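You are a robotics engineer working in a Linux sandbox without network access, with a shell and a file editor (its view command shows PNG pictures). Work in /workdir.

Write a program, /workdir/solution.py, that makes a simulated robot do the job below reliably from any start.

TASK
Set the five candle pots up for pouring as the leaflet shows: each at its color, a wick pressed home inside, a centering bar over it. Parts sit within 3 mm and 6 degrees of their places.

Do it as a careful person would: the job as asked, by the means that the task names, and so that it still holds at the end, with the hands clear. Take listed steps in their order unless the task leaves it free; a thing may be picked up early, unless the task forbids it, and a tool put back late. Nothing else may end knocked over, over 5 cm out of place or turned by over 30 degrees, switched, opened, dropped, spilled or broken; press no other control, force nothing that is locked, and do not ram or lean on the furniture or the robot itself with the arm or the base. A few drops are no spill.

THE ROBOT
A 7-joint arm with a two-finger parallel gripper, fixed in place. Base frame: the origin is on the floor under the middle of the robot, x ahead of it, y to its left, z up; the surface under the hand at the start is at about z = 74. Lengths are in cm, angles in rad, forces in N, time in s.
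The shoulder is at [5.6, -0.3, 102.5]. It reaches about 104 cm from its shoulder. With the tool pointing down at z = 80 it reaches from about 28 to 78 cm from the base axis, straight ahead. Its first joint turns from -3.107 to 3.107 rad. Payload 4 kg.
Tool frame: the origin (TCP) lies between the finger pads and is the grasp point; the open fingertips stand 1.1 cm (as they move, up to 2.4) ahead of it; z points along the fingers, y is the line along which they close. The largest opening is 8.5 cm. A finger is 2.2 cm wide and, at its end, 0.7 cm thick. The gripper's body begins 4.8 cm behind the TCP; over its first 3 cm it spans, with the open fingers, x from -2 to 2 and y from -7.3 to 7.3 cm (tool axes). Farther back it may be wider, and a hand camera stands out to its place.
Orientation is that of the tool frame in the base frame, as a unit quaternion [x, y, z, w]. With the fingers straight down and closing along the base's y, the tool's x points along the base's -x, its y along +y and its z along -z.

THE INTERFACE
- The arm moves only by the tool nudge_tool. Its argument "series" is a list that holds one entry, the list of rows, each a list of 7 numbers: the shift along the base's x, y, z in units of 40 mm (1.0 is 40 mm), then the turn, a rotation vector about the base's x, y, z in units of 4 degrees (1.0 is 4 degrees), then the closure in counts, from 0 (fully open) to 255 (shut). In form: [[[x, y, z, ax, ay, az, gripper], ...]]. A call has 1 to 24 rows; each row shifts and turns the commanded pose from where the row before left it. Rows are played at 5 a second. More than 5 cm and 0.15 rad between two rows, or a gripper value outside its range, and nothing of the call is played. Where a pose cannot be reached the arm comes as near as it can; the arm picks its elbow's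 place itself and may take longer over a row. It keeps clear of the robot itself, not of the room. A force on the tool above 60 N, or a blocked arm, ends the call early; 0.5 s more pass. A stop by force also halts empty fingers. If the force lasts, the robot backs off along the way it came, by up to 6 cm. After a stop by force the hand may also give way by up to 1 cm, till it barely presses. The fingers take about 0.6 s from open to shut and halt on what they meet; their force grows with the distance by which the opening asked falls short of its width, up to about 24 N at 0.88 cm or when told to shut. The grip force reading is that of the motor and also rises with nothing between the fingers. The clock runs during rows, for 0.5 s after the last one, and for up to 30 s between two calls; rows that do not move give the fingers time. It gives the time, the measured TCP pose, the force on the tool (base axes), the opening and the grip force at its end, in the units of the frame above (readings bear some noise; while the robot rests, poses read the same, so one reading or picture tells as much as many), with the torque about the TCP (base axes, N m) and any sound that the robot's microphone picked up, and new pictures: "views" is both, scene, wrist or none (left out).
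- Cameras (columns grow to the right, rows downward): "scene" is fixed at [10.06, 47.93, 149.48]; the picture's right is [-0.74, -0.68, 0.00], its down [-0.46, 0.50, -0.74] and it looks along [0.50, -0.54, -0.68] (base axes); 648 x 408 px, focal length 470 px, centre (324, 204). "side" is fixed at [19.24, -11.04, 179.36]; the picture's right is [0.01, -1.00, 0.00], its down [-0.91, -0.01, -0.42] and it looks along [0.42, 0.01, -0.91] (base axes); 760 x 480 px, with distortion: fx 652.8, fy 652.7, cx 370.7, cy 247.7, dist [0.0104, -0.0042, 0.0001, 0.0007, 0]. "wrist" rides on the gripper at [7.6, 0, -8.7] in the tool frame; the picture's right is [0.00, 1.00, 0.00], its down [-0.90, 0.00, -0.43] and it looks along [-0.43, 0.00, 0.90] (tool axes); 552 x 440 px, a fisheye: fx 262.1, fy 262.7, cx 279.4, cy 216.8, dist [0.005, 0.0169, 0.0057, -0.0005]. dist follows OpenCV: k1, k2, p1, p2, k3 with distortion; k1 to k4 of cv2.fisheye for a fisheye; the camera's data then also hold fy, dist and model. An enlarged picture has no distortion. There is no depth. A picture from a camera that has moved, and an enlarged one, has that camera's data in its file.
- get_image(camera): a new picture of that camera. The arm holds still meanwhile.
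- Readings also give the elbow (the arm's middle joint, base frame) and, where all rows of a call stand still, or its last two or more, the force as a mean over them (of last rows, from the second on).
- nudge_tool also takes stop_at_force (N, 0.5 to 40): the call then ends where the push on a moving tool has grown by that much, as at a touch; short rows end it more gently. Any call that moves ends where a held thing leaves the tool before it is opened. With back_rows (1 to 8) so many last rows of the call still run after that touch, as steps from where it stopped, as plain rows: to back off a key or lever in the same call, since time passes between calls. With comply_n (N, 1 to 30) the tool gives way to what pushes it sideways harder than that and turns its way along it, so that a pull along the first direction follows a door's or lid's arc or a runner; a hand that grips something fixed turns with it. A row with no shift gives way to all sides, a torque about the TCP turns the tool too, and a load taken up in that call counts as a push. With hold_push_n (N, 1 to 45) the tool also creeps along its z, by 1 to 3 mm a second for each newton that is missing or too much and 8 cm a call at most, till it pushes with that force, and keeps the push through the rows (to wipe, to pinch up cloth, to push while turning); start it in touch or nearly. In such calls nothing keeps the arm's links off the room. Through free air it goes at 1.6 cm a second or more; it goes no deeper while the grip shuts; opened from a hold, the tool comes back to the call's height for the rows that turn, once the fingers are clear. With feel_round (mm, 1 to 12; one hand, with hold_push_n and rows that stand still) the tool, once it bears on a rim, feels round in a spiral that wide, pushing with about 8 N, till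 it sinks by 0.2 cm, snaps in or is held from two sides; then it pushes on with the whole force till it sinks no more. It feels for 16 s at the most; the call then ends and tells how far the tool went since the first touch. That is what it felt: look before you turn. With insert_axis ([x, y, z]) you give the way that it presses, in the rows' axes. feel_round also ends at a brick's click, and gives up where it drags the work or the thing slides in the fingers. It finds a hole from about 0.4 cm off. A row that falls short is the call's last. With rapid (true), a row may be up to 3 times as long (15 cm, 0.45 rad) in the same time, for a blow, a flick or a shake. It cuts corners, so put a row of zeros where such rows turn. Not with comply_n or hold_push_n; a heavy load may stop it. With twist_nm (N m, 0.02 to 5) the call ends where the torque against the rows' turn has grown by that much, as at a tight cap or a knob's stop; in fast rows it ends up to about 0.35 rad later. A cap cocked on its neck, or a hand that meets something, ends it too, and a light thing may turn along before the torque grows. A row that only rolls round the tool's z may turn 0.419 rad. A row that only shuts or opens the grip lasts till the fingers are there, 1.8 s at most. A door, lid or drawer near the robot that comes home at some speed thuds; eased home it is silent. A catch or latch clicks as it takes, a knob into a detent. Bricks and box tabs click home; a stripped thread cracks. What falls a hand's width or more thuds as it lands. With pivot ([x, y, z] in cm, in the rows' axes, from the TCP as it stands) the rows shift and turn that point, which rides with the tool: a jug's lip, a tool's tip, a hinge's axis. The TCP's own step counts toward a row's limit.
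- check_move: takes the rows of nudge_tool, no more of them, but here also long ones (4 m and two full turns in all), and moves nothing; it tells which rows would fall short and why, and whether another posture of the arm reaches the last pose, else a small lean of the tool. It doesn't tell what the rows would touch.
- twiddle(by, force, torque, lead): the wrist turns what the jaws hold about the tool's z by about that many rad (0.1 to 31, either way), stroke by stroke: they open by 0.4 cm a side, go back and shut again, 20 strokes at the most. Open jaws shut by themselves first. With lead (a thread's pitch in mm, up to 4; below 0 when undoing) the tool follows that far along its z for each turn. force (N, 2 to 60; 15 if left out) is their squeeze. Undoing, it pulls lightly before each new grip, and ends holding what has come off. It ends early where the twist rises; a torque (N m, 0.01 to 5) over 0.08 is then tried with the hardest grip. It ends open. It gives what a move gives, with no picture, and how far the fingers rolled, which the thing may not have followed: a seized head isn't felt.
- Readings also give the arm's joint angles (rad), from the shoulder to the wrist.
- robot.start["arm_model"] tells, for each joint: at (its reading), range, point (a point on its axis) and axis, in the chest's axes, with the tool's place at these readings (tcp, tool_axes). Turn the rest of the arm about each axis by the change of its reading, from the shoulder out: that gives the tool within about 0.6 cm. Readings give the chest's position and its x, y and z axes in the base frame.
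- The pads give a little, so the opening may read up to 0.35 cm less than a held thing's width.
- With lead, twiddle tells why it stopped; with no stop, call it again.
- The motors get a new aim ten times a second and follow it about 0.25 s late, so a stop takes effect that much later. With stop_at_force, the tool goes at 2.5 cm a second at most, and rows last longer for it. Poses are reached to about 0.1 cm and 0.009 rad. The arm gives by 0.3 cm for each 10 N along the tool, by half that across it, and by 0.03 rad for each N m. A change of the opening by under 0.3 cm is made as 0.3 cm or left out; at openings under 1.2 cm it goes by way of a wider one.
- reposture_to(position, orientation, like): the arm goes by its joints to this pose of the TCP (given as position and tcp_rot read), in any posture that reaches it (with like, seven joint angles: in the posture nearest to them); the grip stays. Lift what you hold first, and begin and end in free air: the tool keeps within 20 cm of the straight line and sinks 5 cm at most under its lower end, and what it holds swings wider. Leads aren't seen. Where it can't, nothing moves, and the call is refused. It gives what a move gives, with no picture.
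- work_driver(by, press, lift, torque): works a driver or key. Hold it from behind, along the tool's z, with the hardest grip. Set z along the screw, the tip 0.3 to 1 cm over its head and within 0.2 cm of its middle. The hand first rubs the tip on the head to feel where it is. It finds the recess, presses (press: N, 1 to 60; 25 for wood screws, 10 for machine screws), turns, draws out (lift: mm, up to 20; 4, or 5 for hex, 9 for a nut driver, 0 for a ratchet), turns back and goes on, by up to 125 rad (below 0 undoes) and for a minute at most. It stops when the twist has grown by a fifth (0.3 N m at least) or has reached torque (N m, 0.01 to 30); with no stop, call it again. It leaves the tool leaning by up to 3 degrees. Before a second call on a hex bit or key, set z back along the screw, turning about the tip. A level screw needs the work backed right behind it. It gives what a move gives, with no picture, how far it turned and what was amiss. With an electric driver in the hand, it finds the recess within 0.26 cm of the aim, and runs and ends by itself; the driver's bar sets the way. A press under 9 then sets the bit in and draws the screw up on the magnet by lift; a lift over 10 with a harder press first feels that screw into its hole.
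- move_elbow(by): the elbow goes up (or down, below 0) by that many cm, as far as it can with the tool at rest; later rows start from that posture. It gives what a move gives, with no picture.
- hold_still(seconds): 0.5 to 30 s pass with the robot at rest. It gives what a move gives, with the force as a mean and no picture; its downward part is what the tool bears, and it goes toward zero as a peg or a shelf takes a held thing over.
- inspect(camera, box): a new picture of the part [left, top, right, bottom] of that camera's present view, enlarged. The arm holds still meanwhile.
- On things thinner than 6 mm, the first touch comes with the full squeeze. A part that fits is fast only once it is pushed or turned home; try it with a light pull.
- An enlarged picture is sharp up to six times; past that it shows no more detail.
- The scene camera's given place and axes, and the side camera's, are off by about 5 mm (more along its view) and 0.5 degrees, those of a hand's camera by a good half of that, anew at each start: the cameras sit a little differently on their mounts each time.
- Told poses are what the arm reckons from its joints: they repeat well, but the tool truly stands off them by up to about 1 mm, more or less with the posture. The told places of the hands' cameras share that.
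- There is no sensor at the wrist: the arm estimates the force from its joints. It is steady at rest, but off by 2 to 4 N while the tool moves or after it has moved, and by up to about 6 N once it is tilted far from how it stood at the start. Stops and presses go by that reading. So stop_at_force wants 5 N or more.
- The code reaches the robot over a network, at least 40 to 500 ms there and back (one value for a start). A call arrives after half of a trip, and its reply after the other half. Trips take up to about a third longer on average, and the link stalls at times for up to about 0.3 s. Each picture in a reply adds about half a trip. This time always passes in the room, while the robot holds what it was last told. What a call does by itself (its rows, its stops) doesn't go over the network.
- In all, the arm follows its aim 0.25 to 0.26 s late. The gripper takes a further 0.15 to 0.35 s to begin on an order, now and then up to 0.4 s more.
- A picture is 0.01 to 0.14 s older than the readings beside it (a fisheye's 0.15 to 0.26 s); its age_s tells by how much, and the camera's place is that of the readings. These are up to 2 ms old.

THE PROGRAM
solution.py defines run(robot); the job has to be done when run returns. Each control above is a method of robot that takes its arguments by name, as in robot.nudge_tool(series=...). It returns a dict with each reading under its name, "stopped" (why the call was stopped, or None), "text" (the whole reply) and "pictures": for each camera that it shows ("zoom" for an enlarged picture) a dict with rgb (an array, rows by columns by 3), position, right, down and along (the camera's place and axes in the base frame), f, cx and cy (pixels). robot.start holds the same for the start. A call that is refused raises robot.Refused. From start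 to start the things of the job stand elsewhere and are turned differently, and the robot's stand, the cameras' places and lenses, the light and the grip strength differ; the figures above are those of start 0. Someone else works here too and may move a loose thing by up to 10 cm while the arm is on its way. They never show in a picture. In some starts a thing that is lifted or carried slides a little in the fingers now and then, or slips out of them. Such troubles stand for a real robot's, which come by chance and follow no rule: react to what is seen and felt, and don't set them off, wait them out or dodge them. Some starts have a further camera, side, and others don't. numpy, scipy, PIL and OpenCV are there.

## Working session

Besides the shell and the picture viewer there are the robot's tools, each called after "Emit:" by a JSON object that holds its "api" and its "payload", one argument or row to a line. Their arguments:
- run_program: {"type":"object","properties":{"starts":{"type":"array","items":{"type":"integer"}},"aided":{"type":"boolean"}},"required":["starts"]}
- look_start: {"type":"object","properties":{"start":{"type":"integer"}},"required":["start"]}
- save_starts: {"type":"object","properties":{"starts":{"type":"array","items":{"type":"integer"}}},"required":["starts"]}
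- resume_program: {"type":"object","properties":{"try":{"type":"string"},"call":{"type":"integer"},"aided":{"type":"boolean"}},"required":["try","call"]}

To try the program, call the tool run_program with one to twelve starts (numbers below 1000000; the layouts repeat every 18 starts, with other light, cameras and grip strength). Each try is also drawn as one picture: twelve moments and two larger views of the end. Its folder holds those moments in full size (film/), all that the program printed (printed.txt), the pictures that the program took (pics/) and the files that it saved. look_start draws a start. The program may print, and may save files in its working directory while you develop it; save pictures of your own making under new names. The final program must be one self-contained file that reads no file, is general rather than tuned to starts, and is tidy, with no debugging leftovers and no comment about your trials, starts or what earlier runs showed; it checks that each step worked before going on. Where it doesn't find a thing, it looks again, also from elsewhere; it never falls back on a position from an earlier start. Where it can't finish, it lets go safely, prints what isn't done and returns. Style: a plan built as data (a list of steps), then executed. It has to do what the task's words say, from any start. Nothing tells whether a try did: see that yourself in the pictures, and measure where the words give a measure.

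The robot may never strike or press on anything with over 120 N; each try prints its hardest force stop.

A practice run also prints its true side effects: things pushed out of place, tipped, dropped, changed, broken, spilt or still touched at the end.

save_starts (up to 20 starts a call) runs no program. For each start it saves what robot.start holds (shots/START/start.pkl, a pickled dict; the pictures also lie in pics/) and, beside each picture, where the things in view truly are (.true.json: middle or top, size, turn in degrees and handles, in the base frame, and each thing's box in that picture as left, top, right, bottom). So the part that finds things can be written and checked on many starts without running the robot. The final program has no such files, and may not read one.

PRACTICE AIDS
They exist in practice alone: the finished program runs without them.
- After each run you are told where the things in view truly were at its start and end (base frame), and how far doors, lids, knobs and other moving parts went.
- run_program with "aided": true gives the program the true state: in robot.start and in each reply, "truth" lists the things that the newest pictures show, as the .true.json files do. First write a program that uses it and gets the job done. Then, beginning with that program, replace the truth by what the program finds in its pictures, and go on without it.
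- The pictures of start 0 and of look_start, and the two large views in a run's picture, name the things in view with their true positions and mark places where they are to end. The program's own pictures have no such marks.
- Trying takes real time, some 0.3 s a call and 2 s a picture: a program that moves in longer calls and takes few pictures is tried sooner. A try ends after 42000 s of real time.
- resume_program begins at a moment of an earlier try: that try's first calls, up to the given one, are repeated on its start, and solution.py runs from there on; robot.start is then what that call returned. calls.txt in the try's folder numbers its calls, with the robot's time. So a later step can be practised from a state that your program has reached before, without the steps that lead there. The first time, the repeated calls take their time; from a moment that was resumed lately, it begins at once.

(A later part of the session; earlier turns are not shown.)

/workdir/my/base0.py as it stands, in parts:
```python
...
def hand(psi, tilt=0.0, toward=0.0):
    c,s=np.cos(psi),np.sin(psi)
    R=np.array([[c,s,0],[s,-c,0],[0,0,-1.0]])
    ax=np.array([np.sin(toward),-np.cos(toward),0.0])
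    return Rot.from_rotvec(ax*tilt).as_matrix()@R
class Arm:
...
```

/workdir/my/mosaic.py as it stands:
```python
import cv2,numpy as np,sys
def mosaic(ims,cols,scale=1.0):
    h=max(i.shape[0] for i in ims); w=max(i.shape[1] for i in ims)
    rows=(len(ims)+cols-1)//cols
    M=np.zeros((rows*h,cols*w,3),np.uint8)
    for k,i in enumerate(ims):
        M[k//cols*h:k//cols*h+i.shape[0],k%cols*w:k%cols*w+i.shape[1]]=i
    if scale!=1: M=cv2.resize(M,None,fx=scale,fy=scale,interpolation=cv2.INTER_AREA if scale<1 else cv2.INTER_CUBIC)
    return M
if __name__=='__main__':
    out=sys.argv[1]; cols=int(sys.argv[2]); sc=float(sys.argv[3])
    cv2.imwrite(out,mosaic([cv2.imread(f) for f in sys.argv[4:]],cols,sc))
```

```bash
cd /workdir && ls runs/003_start0 runs/003_start0/pics| tr '\n' ' '; sed -e "s/'stopped': None, //; s/'elbow.*//" runs/003_start0/printed.txt | grep -v '^pic' | cut -c1-260 | head -70; P=runs/003_start0/pics; python3 my/mosaic.py my/a.png 2 1.2 $(ls $P/*zoom*.png | sed -n 1,4p);  python3 my/mosaic.py my/b.png 3 1.15 $(ls $P/*wrist*.png | sed -n 2,7p) $(ls $P/*zoom*.png | sed -n 5,7p)
```

```text
runs/003_start0: calls.txt film film.png log.pkl pics printed.txt solution.py  runs/003_start0/pics: 000_scene.json 000_scene.png 000_side.json 000_side.png 000_wrist.json 000_wrist.png 003_wrist.json 003_wrist.png 022_zoom.json 022_zoom.png 024_zoom.json 024_zoom.png 027_zoom.json 027_zoom.png 030_zoom.json 030_zoom.png 034_wrist.json 034_wrist.png 035_zoom.json 035_zoom.png 036_zoom.json 036_zoom.png 045_wrist.json 045_wrist.png 046_zoom.json 046_zoom.png 050_wrist.json 050_wrist.png 052_wrist.json 052_wrist.png 055_wrist.json 055_wrist.png /workdir/runs/003_start0 ['.link', 'solution.py', 'printed.txt', 'pics'] True
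repost {'time_s': 7.4, 'position': [49.97, -4.98, 110.0], 'tcp_rot': [1.0, -0.001, 0.0, 0.001], 'force': [0.9, -2.2, -1.7], 'moment': [0.38, 0.18, -0.11], 'width': 8.53, 'finger_force': 0.0, 'joint angles': [-0.101, 0.311, 0.017, 1.311, -0.003, 1.52, 0.117], 
dict_keys(['stopped', 'text', 'taken', 'pictures']) taken
 {'time_s': 8.9, 'position': [50.01, -5.04, 99.94], 'tcp_rot': [1.0, -0.002, -0.001, 0.001], 'force': [1.6, -1.0, 0.9], 'moment': [0.17, 0.23, 0.17], 'width': 8.53, 'finger_force': 0.2, 'joint angles': [-0.106, 0.361, 0.014, 1.566, -0.003, 1.216, 0.117], 
   err [ 0.01 -0.04 -0.06] [-0.002  0.002 -0.004]
 {'time_s': 9.8, 'position': [50.03, -5.02, 100.11], 'tcp_rot': [1.0, 0.003, 0.003, -0.002], 'force': [0.4, -0.8, -0.2], 'moment': [-0.03, 0.23, -0.01], 'width': 8.53, 'finger_force': 0.1, 'joint angles': [-0.112, 0.354, 0.012, 1.569, -0.009, 1.211, 0.131], 
   err [ 0.03 -0.02  0.11] [ 0.004 -0.006  0.006]
 {'time_s': 10.7, 'position': [50.03, -5.02, 100.09], 'tcp_rot': [1.0, 0.003, 0.003, -0.002], 'force': [0.4, -0.9, -0.1], 'mean force': [0.4, -0.93, -0.18], 'moment': [-0.01, 0.25, -0.02], 'width': 8.53, 'finger_force': 0.1, 'joint angles': [-0.112, 0.356, 0.0
 {'time_s': 11.5, 'position': [50.03, -5.02, 100.09], 'tcp_rot': [1.0, 0.003, 0.003, -0.002], 'force': [0.4, -0.9, -0.2], 'mean force': [0.4, -0.94, -0.17], 'moment': [0.0, 0.24, 0.0], 'width': 8.53, 'finger_force': 0.1, 'joint angles': [-0.112, 0.356, 0.012, 
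 {'time_s': 12.4, 'position': [50.03, -5.02, 100.09], 'tcp_rot': [1.0, 0.003, 0.003, -0.002], 'force': [0.4, -0.8, -0.1], 'moment': [0.0, 0.22, 0.0], 'width': 8.53, 'finger_force': 0.0, 'joint angles': [-0.112, 0.356, 0.012, 1.569, -0.009, 1.213, 0.131], 
 {'time_s': 13.3, 'position': [50.03, -5.02, 100.09], 'tcp_rot': [1.0, 0.003, 0.003, -0.002], 'force': [0.4, -1.0, -0.3], 'moment': [0.01, 0.22, -0.01], 'width': 8.53, 'finger_force': 0.1, 'joint angles': [-0.112, 0.356, 0.012, 1.569, -0.009, 1.213, 0.131], 
 {'time_s': 14.2, 'position': [50.09, -4.95, 100.08], 'tcp_rot': [1.0, 0.003, 0.003, -0.002], 'force': [0.6, -1.1, 0.0], 'moment': [0.04, 0.12, -0.14], 'width': 8.53, 'finger_force': 0.0, 'joint angles': [-0.11, 0.356, 0.01, 1.567, -0.009, 1.213, 0.129], 
 {'time_s': 15.0, 'position': [50.09, -4.96, 100.07], 'tcp_rot': [1.0, 0.003, 0.003, -0.002], 'force': [0.6, -1.0, 0.1], 'moment': [0.04, 0.16, -0.15], 'width': 8.53, 'finger_force': 0.1, 'joint angles': [-0.11, 0.358, 0.01, 1.567, -0.009, 1.213, 0.129], 
 {'time_s': 15.9, 'position': [50.17, -5.04, 100.09], 'tcp_rot': [1.0, 0.003, 0.003, -0.002], 'force': [1.3, -0.6, -0.3], 'moment': [0.17, 0.39, -0.07], 'width': 8.53, 'finger_force': 0.0, 'joint angles': [-0.112, 0.358, 0.012, 1.564, -0.009, 1.215, 0.131], 
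 {'time_s': 16.8, 'position': [50.16, -5.03, 100.09], 'tcp_rot': [1.0, 0.003, 0.003, -0.002], 'force': [1.2, -0.6, -0.3], 'moment': [0.17, 0.38, -0.05], 'width': 8.53, 'finger_force': 0.0, 'joint angles': [-0.112, 0.358, 0.012, 1.564, -0.009, 1.213, 0.131], 
 {'time_s': 17.6, 'position': [50.07, -4.95, 100.1], 'tcp_rot': [1.0, 0.003, 0.003, -0.002], 'force': [1.6, -1.7, -0.1], 'moment': [0.21, 0.3, -0.12], 'width': 8.53, 'finger_force': 0.0, 'joint angles': [-0.11, 0.356, 0.01, 1.567, -0.009, 1.213, 0.129], 
 {'time_s': 18.5, 'position': [50.08, -4.96, 100.1], 'tcp_rot': [1.0, 0.003, 0.003, -0.002], 'force': [1.7, -1.8, 0.0], 'moment': [0.23, 0.31, -0.12], 'width': 8.53, 'finger_force': 0.0, 'joint angles': [-0.11, 0.356, 0.01, 1.567, -0.009, 1.213, 0.129], 
 {'time_s': 19.4, 'position': [50.07, -4.96, 100.1], 'tcp_rot': [1.0, 0.003, 0.003, -0.002], 'force': [1.6, -1.8, 0.0], 'moment': [0.23, 0.3, -0.11], 'width': 8.53, 'finger_force': 0.1, 'joint angles': [-0.11, 0.356, 0.01, 1.567, -0.009, 1.213, 0.129], 
 {'time_s': 20.3, 'position': [50.08, -4.96, 100.1], 'tcp_rot': [1.0, 0.003, 0.003, -0.002], 'force': [1.7, -1.8, 0.0], 'moment': [0.24, 0.31, -0.12], 'width': 8.53, 'finger_force': 0.1, 'joint angles': [-0.11, 0.356, 0.01, 1.567, -0.009, 1.213, 0.129], 
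 {'time_s': 22.7, 'position': [44.98, 4.99, 84.99], 'tcp_rot': [1.0, 0.002, -0.002, -0.001], 'force': [0.9, -1.8, 0.7], 'moment': [0.13, 0.14, 0.01], 'width': 8.53, 'finger_force': 0.0, 'joint angles': [0.106, 0.471, -0.023, 1.969, 0.01, 0.703, -0.131], 
   err [-0.02 -0.01 -0.01] [0.002 0.004 0.004]
 {'time_s': 24.8, 'position': [45.0, 4.95, 85.04], 'tcp_rot': [0.925, 0.381, 0.0, 0.001], 'force': [0.7, -2.2, 1.3], 'moment': [0.21, 0.21, 0.02], 'width': 8.53, 'finger_force': 0.0, 'joint angles': [-0.045, 0.485, -0.232, 1.965, 0.169, 0.71, 0.49], 
   err [ 0.02 -0.04  0.05] [-0.0018 -0.0008 -0.004 ]
 {'time_s': 28.2, 'position': [45.02, 4.96, 85.0], 'tcp_rot': [0.924, -0.382, 0.0, -0.001], 'force': [0.1, -1.3, 1.6], 'moment': [0.01, 0.28, -0.09], 'width': 8.53, 'finger_force': 0.1, 'joint angles': [0.267, 0.469, 0.197, 1.977, -0.141, 0.705, -0.766], 
   err [ 0.02  0.01 -0.04] [ 0.0018 -0.0008  0.0014]
 {'time_s': 34.5, 'position': [45.03, 5.0, 85.01], 'tcp_rot': [0.384, 0.923, -0.001, 0.0], 'force': [-0.5, -1.0, -0.2], 'moment': [-0.03, -0.09, -0.08], 'width': 8.53, 'finger_force': 0.0, 'joint angles': [-0.34, 0.572, -0.663, 1.951, 0.497, 0.784, 1.744], 
   err [0.01 0.04 0.01] [-0.0018  0.0008 -0.0031]
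 {'time_s': 38.8, 'position': [45.0, 4.96, 84.97], 'tcp_rot': [1.0, 0.0, 0.001, 0.002], 'force': [0.9, -0.8, 0.5], 'moment': [-0.03, 0.28, 0.06], 'width': 8.53, 'finger_force': 0.0, 'joint angles': [0.117, 0.471, -0.012, 1.972, 0.016, 0.696, -0.141], 
   err [-0.03 -0.04 -0.04] [-0.004 -0.002  0.   ]
 {'time_s': 40.8, 'position': [56.99, -10.0, 92.03], 'tcp_rot': [1.0, 0.002, -0.001, 0.0], 'force': [-0.2, -1.3, 0.2], 'moment': [0.08, 0.07, -0.2], 'width': 8.53, 'finger_force': 0.1, 'joint angles': [-0.192, 0.604, 0.005, 1.431, -0.003, 1.107, 0.202], 
   err [-0.01  0.    0.03] [0.    0.002 0.004]
 {'time_s': 43.6, 'position': [56.98, -9.96, 92.01], 'tcp_rot': [1.0, 0.002, 0.0, 0.001], 'force': [-0.3, -1.2, 0.0], 'mean force': [-0.3, -1.28, -0.07], 'moment': [0.05, 0.06, -0.18], 'width': 6.52, 'finger_force': 0.1, 'joint angles': [-0.192, 0.604, 0.005, 
 {'time_s': 45.7, 'position': [56.98, -9.96, 92.02], 'tcp_rot': [1.0, 0.002, 0.0, 0.001], 'force': [-0.2, -1.4, -0.2], 'mean force': [-0.3, -1.29, -0.05], 'moment': [0.07, 0.06, -0.2], 'width': 5.19, 'finger_force': 0.1, 'joint angles': [-0.192, 0.604, 0.005, 
 {'time_s': 47.7, 'position': [56.98, -9.96, 92.02], 'tcp_rot': [1.0, 0.002, 0.0, 0.001], 'force': [-0.3, -1.3, -0.1], 'mean force': [-0.32, -1.31, -0.05], 'moment': [0.07, 0.05, -0.18], 'width': 3.51, 'finger_force': 0.0, 'joint angles': [-0.192, 0.604, 0.005
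 {'time_s': 49.8, 'position': [56.98, -9.96, 92.02], 'tcp_rot': [1.0, 0.002, 0.0, 0.001], 'force': [-0.4, -1.4, 0.0], 'mean force': [-0.34, -1.35, -0.04], 'moment': [0.08, 0.03, -0.21], 'width': 1.81, 'finger_force': 0.1, 'joint angles': [-0.192, 0.604, 0.005,
 {'time_s': 51.7, 'position': [56.98, -9.96, 92.02], 'tcp_rot': [1.0, 0.002, 0.0, 0.001], 'force': [-0.3, -1.3, 0.0], 'mean force': [-0.31, -1.35, -0.05], 'moment': [0.07, 0.05, -0.2], 'width': 0.84, 'finger_force': 0.0, 'joint angles': [-0.192, 0.604, 0.005, 
 {'time_s': 53.8, 'position': [56.98, -9.96, 92.02], 'tcp_rot': [1.0, 0.002, 0.0, 0.001], 'force': [-0.3, -1.4, -0.1], 'mean force': [-0.29, -1.35, -0.07], 'moment': [0.1, 0.06, -0.18], 'width': 0.0, 'finger_force': 17.8, 'joint angles': [-0.192, 0.604, 0.005,
 {'time_s': 56.8, 'position': [56.98, -9.96, 92.02], 'tcp_rot': [1.0, 0.002, 0.0, 0.001], 'force': [-0.3, -1.4, -0.1], 'mean force': [-0.26, -1.36, -0.13], 'moment': [0.09, 0.04, -0.19], 'width': 8.53, 'finger_force': 0.0, 'joint angles': [-0.192, 0.604, 0.005
 {'time_s': 59.2, 'position': [64.97, 20.03, 108.0], 'tcp_rot': [0.965, 0.143, 0.216, -0.032], 'force': [1.1, -3.2, 0.1], 'moment': [0.3, 0.06, 0.11], 'width': 8.53, 'finger_force': 0.1, 'joint angles': [0.272, 0.447, -0.101, 1.271, 0.082, 0.99, -0.091], 
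   err [-0.03  0.03  0.  ] [ 0.0001 -0.0004 -0.0058]
 {'time_s': 62.9, 'position': [60.01, -35.06, 107.98], 'tcp_rot': [0.946, -0.24, 0.211, 0.049], 'force': [0.7, -0.7, 0.2], 'moment': [-0.18, 0.34, 0.06], 'width': 8.53, 'finger_force': 0.0, 'joint angles': [-0.51, 0.497, 0.168, 1.185, -0.171, 1.038, 0.197], 
   err [ 0.01 -0.06 -0.02] [ 0.0091 -0.0012  0.005 ]
 {'time_s': 66.2, 'position': [58.1, -4.98, 115.05], 'tcp_rot': [0.976, 0.001, 0.219, 0.004], 'force': [0.6, -1.8, -0.2], 'moment': [0.15, 0.24, 0.11], 'width': 8.53, 'finger_force': 0.1, 'joint angles': [-0.141, 0.185, -0.021, 1.412, -0.045, 1.105, 0.134], 
   err [0.1  0.02 0.05] [-0.0082 -0.0015  0.0002]
```

View /workdir/my/a.png

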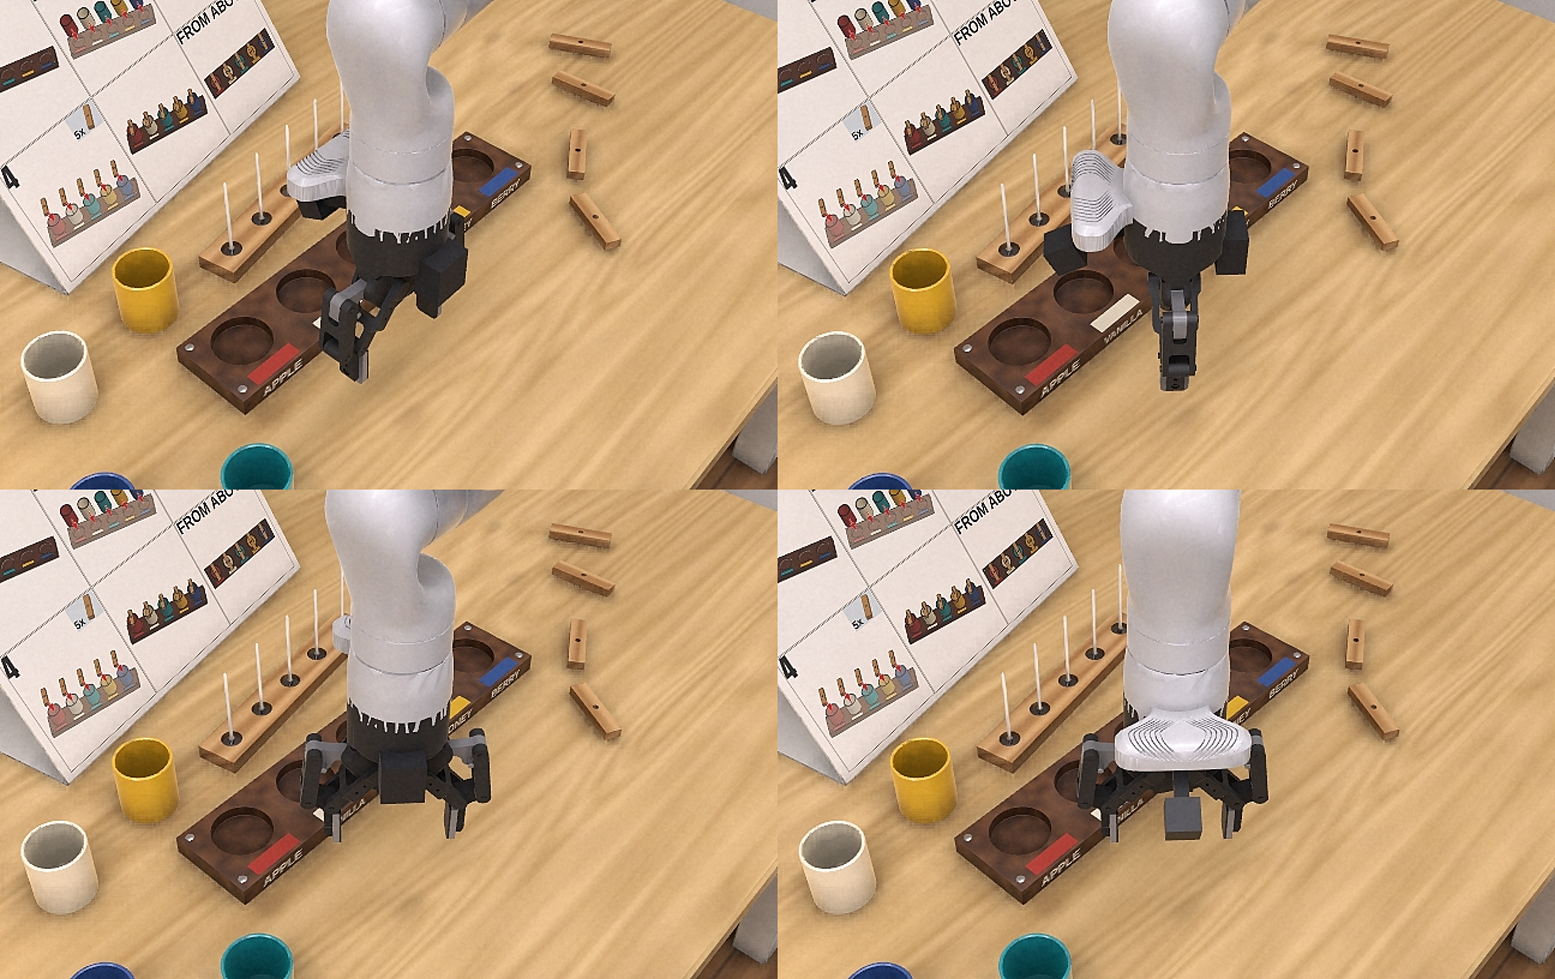

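View /workdir/my/b.png

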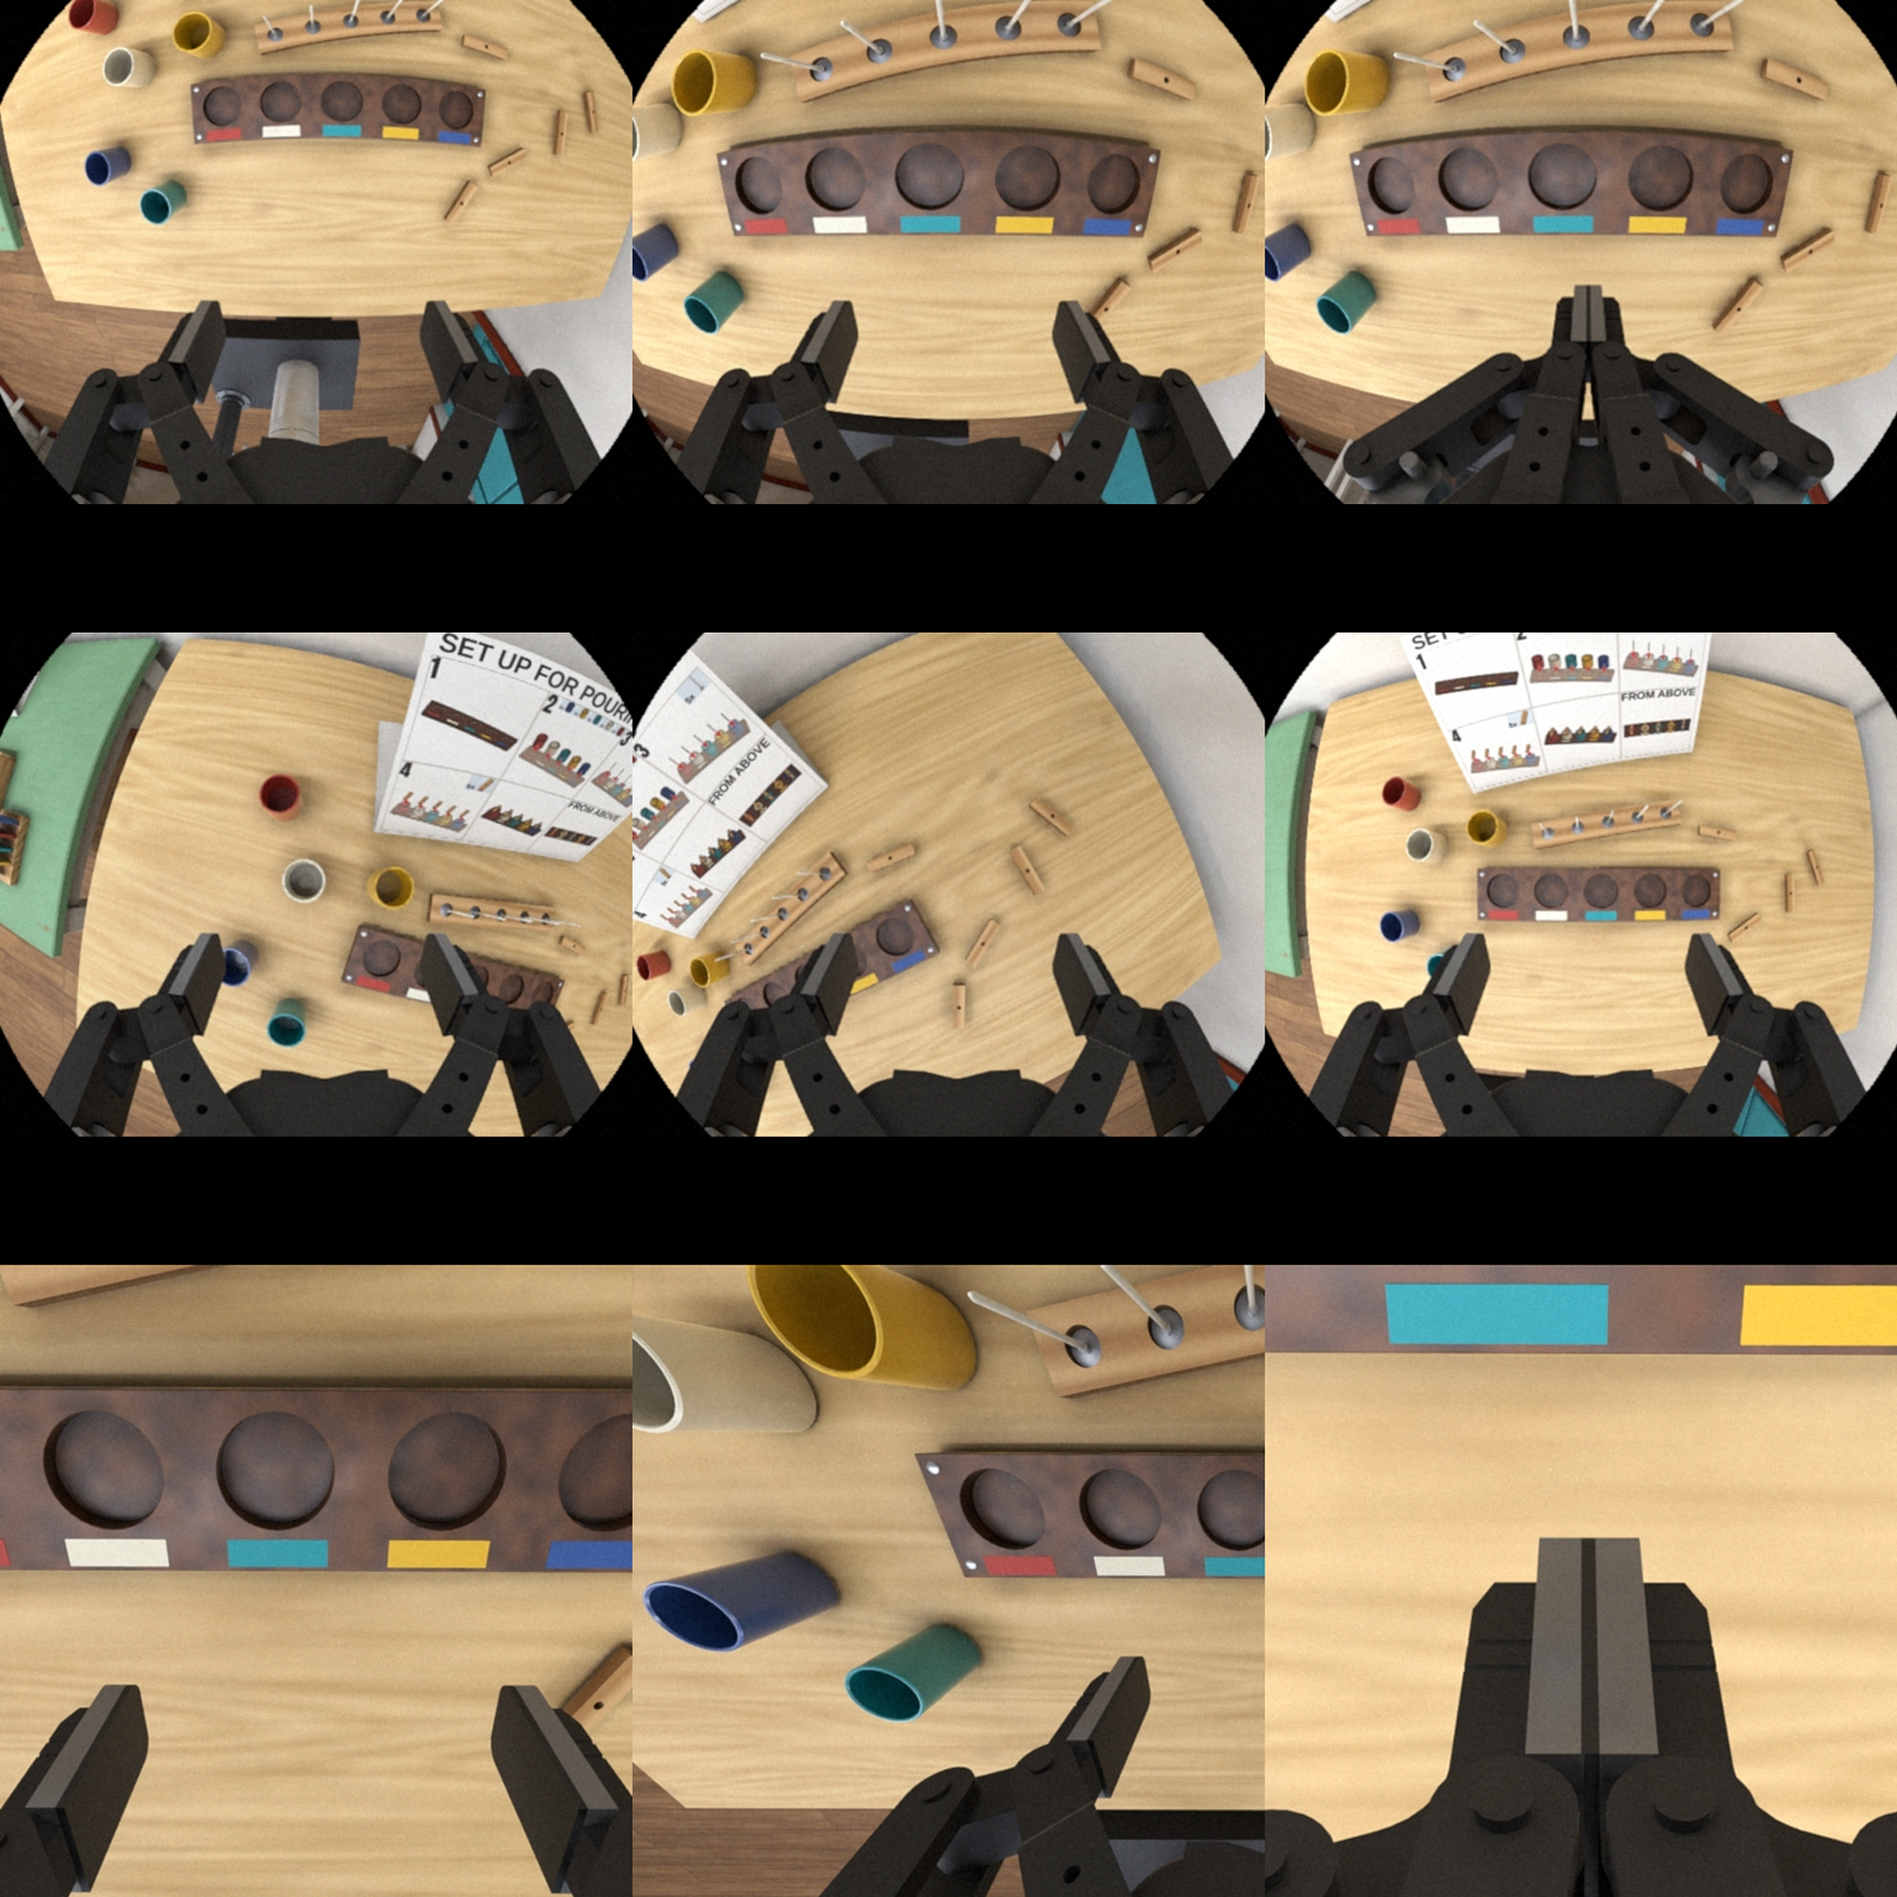

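```bash
cd /workdir && cat my/base0.py > solution.py; cat >> solution.py <<'E'
def run(robot):
    a=Arm(robot)
    q=Rot.from_matrix(hand(0)).as_quat()
    robot.reposture_to(position=[57,-10,100],orientation=[float(v) for v in q],like=[0,0.4,0,1.3,0,1.4,0])
    c=np.array([57,-10,100.]); cw=np.zeros(3)
    def rel(d,w=(0,0,0),n=1,hold=0,**kw):
        nonlocal c,cw
        c=c+d; cw=cw+w
        r=robot.nudge_tool(series=[[[float(v) for v in [*(np.array(d)/4/n),*(np.degrees(w)/4/n),0]]]*n+[[0]*7]*hold],**kw)
        e=Rot.from_matrix(Rot.from_quat(r['tcp_rot']).as_matrix()@hand(0).T).as_rotvec()
        print(np.round(c,2),'p',r['position'],'err',np.round(r['position']-c,2),'rot',np.round(e*1000).astype(int),np.round(cw*1000).astype(int),r['force'])
    rel([0,0,-10],n=4,hold=2)
    print('x')
    for i in range(12): rel([0.03,0,0])
    print('y')
    for i in range(12): rel([0,0.03,0])
    print('z')
    for i in range(8): rel([0,0,-0.03])
    print('z big')
    for i in range(8): rel([0,0,-0.3],n=2)
    print('z big stop')
    for i in range(4): rel([0,0,-0.5],n=3,stop_at_force=8)
    print('repeat')
    for i in range(3):
        rel([0,0,2]); rel([0,0,-2])
    print('repeat slow')
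    for i in range(3):
        rel([0,0,2],n=8,hold=4); rel([0,0,-2],n=8,hold=4)
    print('rot')
    for i in range(10): rel([0,0,0],w=np.array([0.002,0,0]))
E
```

```text
(no output)
```

Emit:
{"api": "run_program", "payload": {
  "starts": [0]
}}

```text
start 0: the program ran to its end; ended at 84 s after 68 calls; force stops 0; side effects: none; picture: runs/004_start0/film.png
truly, at the start (base frame, cm): red candle pot middle [77.6, 29.6, 77.1], turned 59.0 degrees; centering bar middle [45.1, -27.8, 74.7], turned -28.0 degrees; cream candle pot middle [67.4, 23.0, 77.1], turned 137.0 degrees; centering bar middle [52.5, -35.8, 74.7], turned -59.0 degrees; teal candle pot middle [46.2, 19.5, 77.1], turned -29.0 degrees; centering bar middle [70.2, -29.7, 74.7], turned 84.0 degrees; yellow candle pot middle [70.0, 11.3, 77.1], turned -116.0 degrees; centering bar middle [64.3, -54.3, 74.7], turned -155.0 degrees; blue candle pot middle [53.0, 29.3, 77.1], turned 149.0 degrees; centering bar middle [58.9, -46.7, 74.7], turned -176.0 degrees; tabbed wick middle [69.4, 1.0, 79.5], turned -80.0 degrees; tabbed wick middle [70.3, -4.1, 79.5], turned -80.0 degrees; tabbed wick middle [71.3, -9.2, 79.5], turned -80.0 degrees; tabbed wick middle [72.2, -14.3, 79.5], turned -80.0 degrees; tabbed wick middle [73.2, -19.4, 79.5], turned -80.0 degrees
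truly, at the end (base frame, cm): red candle pot middle [77.6, 29.6, 77.1], turned 59.0 degrees; centering bar middle [45.1, -27.8, 74.7], turned -28.0 degrees; cream candle pot middle [67.4, 23.0, 77.1], turned 137.0 degrees; centering bar middle [52.5, -35.8, 74.7], turned -59.0 degrees; teal candle pot middle [46.2, 19.5, 77.1], turned -29.0 degrees; centering bar middle [70.2, -29.7, 74.7], turned 84.0 degrees; yellow candle pot middle [70.0, 11.3, 77.1], turned -116.0 degrees; centering bar middle [64.3, -54.3, 74.7], turned -155.0 degrees; blue candle pot middle [53.0, 29.3, 77.1], turned 149.0 degrees; centering bar middle [58.9, -46.7, 74.7], turned -176.0 degrees; tabbed wick middle [69.4, 1.0, 79.5], turned -80.0 degrees; tabbed wick middle [70.3, -4.1, 79.5], turned -80.0 degrees; tabbed wick middle [71.3, -9.2, 79.5], turned -80.0 degrees; tabbed wick middle [72.2, -14.3, 79.5], turned -80.0 degrees; tabbed wick middle [73.2, -19.4, 79.5], turned -80.0 degrees; wick stand middle [71.3, -9.2, 74.8], turned -80.0 degrees
 p [57.38, -9.68, 85.27] err [ 0.02 -0.04 -0.09] rot [-4  2 -6] [0 0 0] [0.7, -2.2, 1.8]
repeat
[57.36 -9.64 87.36] p [57.26, -9.64, 87.36] err [-0.1  0.  -0. ] rot [-4  0 -6] [0 0 0] [0.4, -1.0, -1.2]
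[57.36 -9.64 85.36] p [57.38, -9.69, 85.33] err [ 0.02 -0.05 -0.03] rot [-4  2 -6] [0 0 0] [0.0, -1.8, -0.5]
[57.36 -9.64 87.36] p [57.33, -9.68, 87.32] err [-0.03 -0.04 -0.04] rot [-4  0 -6] [0 0 0] [1.7, -1.2, -0.7]
[57.36 -9.64 85.36] p [57.36, -9.63, 85.29] err [-0.    0.01 -0.07] rot [-4  2 -6] [0 0 0] [0.3, -1.7, 0.5]
[57.36 -9.64 87.36] p [57.34, -9.68, 87.3] err [-0.02 -0.04 -0.06] rot [-4  2 -6] [0 0 0] [0.7, -1.6, 0.0]
[57.36 -9.64 85.36] p [57.41, -9.62, 85.3] err [ 0.05  0.02 -0.06] rot [-4  2 -6] [0 0 0] [0.1, -2.0, 0.5]
repeat slow
[57.36 -9.64 87.36] p [57.32, -9.66, 87.3] err [-0.04 -0.02 -0.06] rot [-4  2 -6] [0 0 0] [-0.6, -1.7, -2.3]
[57.36 -9.64 85.36] p [57.37, -9.67, 85.35] err [ 0.01 -0.03 -0.01] rot [-4  2 -6] [0 0 0] [0.7, -1.4, 1.3]
[57.36 -9.64 87.36] p [57.3, -9.66, 87.36] err [-0.06 -0.02 -0.  ] rot [-4  2 -6] [0 0 0] [0.7, -1.1, -0.8]
[57.36 -9.64 85.36] p [57.36, -9.66, 85.36] err [-0.   -0.02 -0.  ] rot [-4  2 -6] [0 0 0] [0.4, -0.9, 0.9]
[57.36 -9.64 87.36] p [57.37, -9.67, 87.25] err [ 0.01 -0.03 -0.11] rot [-4  2 -6] [0 0 0] [1.1, -3.0, -1.2]
[57.36 -9.64 85.36] p [57.37, -9.64, 85.32] err [ 0.01  0.   -0.04] rot [-4  2 -6] [0 0 0] [0.8, -1.7, 0.4]
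rot
[57.36 -9.64 85.36] p [57.37, -9.64, 85.32] err [ 0.01  0.   -0.04] rot [-4  2 -6] [2 0 0] [0.8, -1.6, 0.4]
[57.36 -9.64 85.36] p [57.37, -9.64, 85.32] err [ 0.01  0.   -0.04] rot [-4  2 -6] [4 0 0] [0.7, -1.7, 0.3]
[57.36 -9.64 85.36] p [57.36, -9.67, 85.32] err [-0.   -0.03 -0.04] rot [6 2 2] [6 0 0] [-0.1, -3.1, -0.3]
[57.36 -9.64 85.36] p [57.37, -9.67, 85.35] err [ 0.01 -0.03 -0.01] rot [6 0 2] [8 0 0] [-0.1, -3.3, 0.0]
[57.36 -9.64 85.36] p [57.37, -9.67, 85.34] err [ 0.01 -0.03 -0.02] rot [6 0 2] [10  0  0] [-0.2, -3.3, -0.1]
[57.36 -9.64 85.36] p [57.36, -9.67, 85.34] err [-0.   -0.03 -0.02] rot [6 0 2] [12  0  0] [-0.1, -3.3, 0.0]
[57.36 -9.64 85.36] p [57.37, -9.68, 85.35] err [ 0.01 -0.04 -0.01] rot [18  0  2] [14  0  0] [0.3, -1.8, 0.7]
[57.36 -9.64 85.36] p [57.37, -9.68, 85.34] err [ 0.01 -0.04 -0.02] rot [18  0  2] [16  0  0] [0.2, -1.7, 0.8]
[57.36 -9.64 85.36] p [57.37, -9.68, 85.35] err [ 0.01 -0.04 -0.01] rot [18  0  2] [18  0  0] [0.3, -1.8, 0.7]
[57.36 -9.64 85.36] p [57.37, -9.68, 85.35] err [ 0.01 -0.04 -0.01] rot [18  0  2] [20  0  0] [0.3, -1.7, 0.7]
```

```bash
cd /workdir && cat $(ls -d runs/* | tail -1)/printed.txt | sed 's/  */ /g'
```

```text
[ 57. -10. 90.] p [56.99, -10.0, 89.96] err [-0.01 0. -0.04] rot [-4 2 -6] [0 0 0] [0.9, -1.7, 0.4]
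x
[ 57.03 -10. 90. ] p [57.0, -10.01, 90.0] err [-0.03 -0.01 0. ] rot [-4 2 -6] [0 0 0] [0.9, -1.6, 0.3]
[ 57.06 -10. 90. ] p [57.0, -10.0, 89.99] err [-0.06 0. -0.01] rot [-4 2 -6] [0 0 0] [1.0, -1.7, 0.5]
[ 57.09 -10. 90. ] p [57.0, -10.01, 89.99] err [-0.09 -0.01 -0.01] rot [-4 2 -6] [0 0 0] [0.9, -1.6, 0.4]
[ 57.12 -10. 90. ] p [57.16, -10.0, 89.98] err [ 0.04 0. -0.02] rot [-4 2 -6] [0 0 0] [1.5, -0.4, -0.3]
[ 57.15 -10. 90. ] p [57.15, -10.0, 89.98] err [-0. 0. -0.02] rot [-4 2 -6] [0 0 0] [1.5, -0.4, -0.2]
[ 57.18 -10. 90. ] p [57.15, -10.0, 89.98] err [-0.03 0. -0.02] rot [-4 2 -6] [0 0 0] [1.4, -0.3, -0.2]
[ 57.21 -10. 90. ] p [57.15, -10.0, 89.98] err [-0.06 0. -0.02] rot [-4 2 -6] [0 0 0] [1.5, -0.4, -0.3]
[ 57.24 -10. 90. ] p [57.24, -10.0, 89.98] err [-0. 0. -0.02] rot [-4 2 -6] [0 0 0] [-0.1, -1.3, -0.5]
[ 57.27 -10. 90. ] p [57.24, -10.01, 90.01] err [-0.03 -0.01 0.01] rot [-4 2 -6] [0 0 0] [0.0, -1.3, -0.3]
[ 57.3 -10. 90. ] p [57.24, -10.01, 90.0] err [-0.06 -0.01 0. ] rot [-4 2 -6] [0 0 0] [-0.1, -1.2, -0.3]
[ 57.33 -10. 90. ] p [57.33, -9.94, 90.01] err [-0. 0.06 0.01] rot [-4 2 -6] [0 0 0] [-0.6, -1.4, -0.1]
[ 57.36 -10. 90. ] p [57.4, -10.03, 90.0] err [ 0.04 -0.03 0. ] rot [-4 2 -6] [0 0 0] [-0.4, -0.9, -0.3]
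y
[57.36 -9.97 90. ] p [57.39, -10.02, 90.0] err [ 0.03 -0.05 0. ] rot [-4 2 -6] [0 0 0] [-0.3, -1.0, -0.3]
[57.36 -9.94 90. ] p [57.32, -9.94, 89.98] err [-0.04 0. -0.02] rot [-4 2 -6] [0 0 0] [0.2, -2.4, -0.3]
[57.36 -9.91 90. ] p [57.33, -9.95, 90.0] err [-0.03 -0.04 0. ] rot [-4 2 -6] [0 0 0] [0.2, -2.5, -0.4]
[57.36 -9.88 90. ] p [57.41, -9.85, 90.0] err [0.05 0.03 0. ] rot [-4 2 -6] [0 0 0] [0.1, -2.2, 1.1]
[57.36 -9.85 90. ] p [57.4, -9.85, 90.0] err [0.04 0. 0. ] rot [-4 2 -6] [0 0 0] [0.1, -2.2, 1.1]
[57.36 -9.82 90. ] p [57.4, -9.85, 90.0] err [ 0.04 -0.03 0. ] rot [-4 2 -6] [0 0 0] [0.0, -2.3, 1.2]
[57.36 -9.79 90. ] p [57.32, -9.79, 90.01] err [-0.04 0. 0.01] rot [-4 2 -6] [0 0 0] [1.2, -1.5, 0.2]
[57.36 -9.76 90. ] p [57.33, -9.8, 90.02] err [-0.03 -0.04 0.02] rot [-4 2 -6] [0 0 0] [1.1, -1.5, 0.2]
[57.36 -9.73 90. ] p [57.42, -9.73, 90.01] err [0.06 0. 0.01] rot [-4 2 -6] [0 0 0] [1.0, -2.6, -0.1]
[57.36 -9.7 90. ] p [57.41, -9.73, 90.0] err [ 0.05 -0.03 0. ] rot [-4 2 -6] [0 0 0] [0.8, -2.7, -0.2]
[57.36 -9.67 90. ] p [57.32, -9.66, 90.0] err [-0.04 0.01 0. ] rot [-4 2 -6] [0 0 0] [1.5, -1.7, -0.3]
[57.36 -9.64 90. ] p [57.32, -9.66, 90.01] err [-0.04 -0.02 0.01] rot [-4 2 -6] [0 0 0] [1.6, -1.6, -0.2]
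z
[57.36 -9.64 89.97] p [57.32, -9.67, 90.0] err [-0.04 -0.03 0.03] rot [-4 2 -6] [0 0 0] [1.6, -1.8, -0.1]
[57.36 -9.64 89.94] p [57.33, -9.66, 89.92] err [-0.03 -0.02 -0.02] rot [-4 2 -6] [0 0 0] [-0.4, -1.5, -0.5]
[57.36 -9.64 89.91] p [57.33, -9.66, 89.91] err [-0.03 -0.02 0. ] rot [-4 2 -6] [0 0 0] [-0.4, -1.5, -0.3]
[57.36 -9.64 89.88] p [57.33, -9.66, 89.92] err [-0.03 -0.02 0.04] rot [-4 2 -6] [0 0 0] [-0.4, -1.6, -0.5]
[57.36 -9.64 89.85] p [57.33, -9.66, 89.92] err [-0.03 -0.02 0.07] rot [-4 2 -6] [0 0 0] [-0.5, -1.5, -0.4]
[57.36 -9.64 89.82] p [57.31, -9.67, 89.81] err [-0.05 -0.03 -0.01] rot [-4 2 -6] [0 0 0] [0.5, -1.8, 1.0]
[57.36 -9.64 89.79] p [57.32, -9.67, 89.81] err [-0.04 -0.03 0.02] rot [-4 2 -6] [0 0 0] [0.5, -1.8, 1.0]
[57.36 -9.64 89.76] p [57.32, -9.67, 89.82] err [-0.04 -0.03 0.06] rot [-4 2 -6] [0 0 0] [0.4, -1.8, 1.0]
z big
[57.36 -9.64 89.46] p [57.35, -9.69, 89.47] err [-0.01 -0.05 0.01] rot [-4 2 -6] [0 0 0] [0.7, -0.9, 0.9]
[57.36 -9.64 89.16] p [57.37, -9.68, 89.12] err [ 0.01 -0.04 -0.04] rot [-4 2 -6] [0 0 0] [1.1, -1.2, 1.0]
[57.36 -9.64 88.86] p [57.34, -9.66, 88.86] err [-0.02 -0.02 0. ] rot [-4 2 -6] [0 0 0] [0.5, -1.9, 0.4]
[57.36 -9.64 88.56] p [57.32, -9.69, 88.55] err [-0.04 -0.05 -0.01] rot [-4 2 -6] [0 0 0] [0.9, -1.2, 1.1]
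[57.36 -9.64 88.26] p [57.33, -9.69, 88.26] err [-0.03 -0.05 0. ] rot [-4 2 -6] [0 0 0] [2.0, -1.8, 1.5]
[57.36 -9.64 87.96] p [57.37, -9.71, 87.93] err [ 0.01 -0.07 -0.03] rot [-4 2 -6] [0 0 0] [1.7, -2.0, 0.5]
[57.36 -9.64 87.66] p [57.32, -9.63, 87.7] err [-0.04 0.01 0.04] rot [-4 2 -6] [0 0 0] [1.6, -2.4, 0.4]
[57.36 -9.64 87.36] p [57.31, -9.64, 87.33] err [-0.05 0. -0.03] rot [-4 2 -6] [0 0 0] [0.3, -1.0, 1.2]
z big stop
[57.36 -9.64 86.86] p [57.35, -9.67, 86.88] err [-0.01 -0.03 0.02] rot [-4 2 -6] [0 0 0] [0.3, -2.3, -0.2]
[57.36 -9.64 86.36] p [57.37, -9.67, 86.32] err [ 0.01 -0.03 -0.04] rot [-4 2 -6] [0 0 0] [-0.2, -2.1, 1.6]
[57.36 -9.64 85.86] p [57.32, -9.67, 85.82] err [-0.04 -0.03 -0.04] rot [-4 2 -6] [0 0 0] [1.1, -1.7, 0.2]
[57.36 -9.64 85.36] p [57.38, -9.68, 85.27] err [ 0.02 -0.04 -0.09] rot [-4 2 -6] [0 0 0] [0.7, -2.2, 1.8]
repeat
[57.36 -9.64 87.36] p [57.26, -9.64, 87.36] err [-0.1 0. -0. ] rot [-4 0 -6] [0 0 0] [0.4, -1.0, -1.2]
[57.36 -9.64 85.36] p [57.38, -9.69, 85.33] err [ 0.02 -0.05 -0.03] rot [-4 2 -6] [0 0 0] [0.0, -1.8, -0.5]
[57.36 -9.64 87.36] p [57.33, -9.68, 87.32] err [-0.03 -0.04 -0.04] rot [-4 0 -6] [0 0 0] [1.7, -1.2, -0.7]
[57.36 -9.64 85.36] p [57.36, -9.63, 85.29] err [-0. 0.01 -0.07] rot [-4 2 -6] [0 0 0] [0.3, -1.7, 0.5]
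[57.36 -9.64 87.36] p [57.34, -9.68, 87.3] err [-0.02 -0.04 -0.06] rot [-4 2 -6] [0 0 0] [0.7, -1.6, 0.0]
[57.36 -9.64 85.36] p [57.41, -9.62, 85.3] err [ 0.05 0.02 -0.06] rot [-4 2 -6] [0 0 0] [0.1, -2.0, 0.5]
repeat slow
[57.36 -9.64 87.36] p [57.32, -9.66, 87.3] err [-0.04 -0.02 -0.06] rot [-4 2 -6] [0 0 0] [-0.6, -1.7, -2.3]
[57.36 -9.64 85.36] p [57.37, -9.67, 85.35] err [ 0.01 -0.03 -0.01] rot [-4 2 -6] [0 0 0] [0.7, -1.4, 1.3]
[57.36 -9.64 87.36] p [57.3, -9.66, 87.36] err [-0.06 -0.02 -0. ] rot [-4 2 -6] [0 0 0] [0.7, -1.1, -0.8]
[57.36 -9.64 85.36] p [57.36, -9.66, 85.36] err [-0. -0.02 -0. ] rot [-4 2 -6] [0 0 0] [0.4, -0.9, 0.9]
[57.36 -9.64 87.36] p [57.37, -9.67, 87.25] err [ 0.01 -0.03 -0.11] rot [-4 2 -6] [0 0 0] [1.1, -3.0, -1.2]
[57.36 -9.64 85.36] p [57.37, -9.64, 85.32] err [ 0.01 0. -0.04] rot [-4 2 -6] [0 0 0] [0.8, -1.7, 0.4]
rot
[57.36 -9.64 85.36] p [57.37, -9.64, 85.32] err [ 0.01 0. -0.04] rot [-4 2 -6] [2 0 0] [0.8, -1.6, 0.4]
[57.36 -9.64 85.36] p [57.37, -9.64, 85.32] err [ 0.01 0. -0.04] rot [-4 2 -6] [4 0 0] [0.7, -1.7, 0.3]
[57.36 -9.64 85.36] p [57.36, -9.67, 85.32] err [-0. -0.03 -0.04] rot [6 2 2] [6 0 0] [-0.1, -3.1, -0.3]
[57.36 -9.64 85.36] p [57.37, -9.67, 85.35] err [ 0.01 -0.03 -0.01] rot [6 0 2] [8 0 0] [-0.1, -3.3, 0.0]
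[57.36 -9.64 85.36] p [57.37, -9.67, 85.34] err [ 0.01 -0.03 -0.02] rot [6 0 2] [10 0 0] [-0.2, -3.3, -0.1]
[57.36 -9.64 85.36] p [57.36, -9.67, 85.34] err [-0. -0.03 -0.02] rot [6 0 2] [12 0 0] [-0.1, -3.3, 0.0]
[57.36 -9.64 85.36] p [57.37, -9.68, 85.35] err [ 0.01 -0.04 -0.01] rot [18 0 2] [14 0 0] [0.3, -1.8, 0.7]
[57.36 -9.64 85.36] p [57.37, -9.68, 85.34] err [ 0.01 -0.04 -0.02] rot [18 0 2] [16 0 0] [0.2, -1.7, 0.8]
[57.36 -9.64 85.36] p [57.37, -9.68, 85.35] err [ 0.01 -0.04 -0.01] rot [18 0 2] [18 0 0] [0.3, -1.8, 0.7]
[57.36 -9.64 85.36] p [57.37, -9.68, 85.35] err [ 0.01 -0.04 -0.01] rot [18 0 2] [20 0 0] [0.3, -1.7, 0.7]
```

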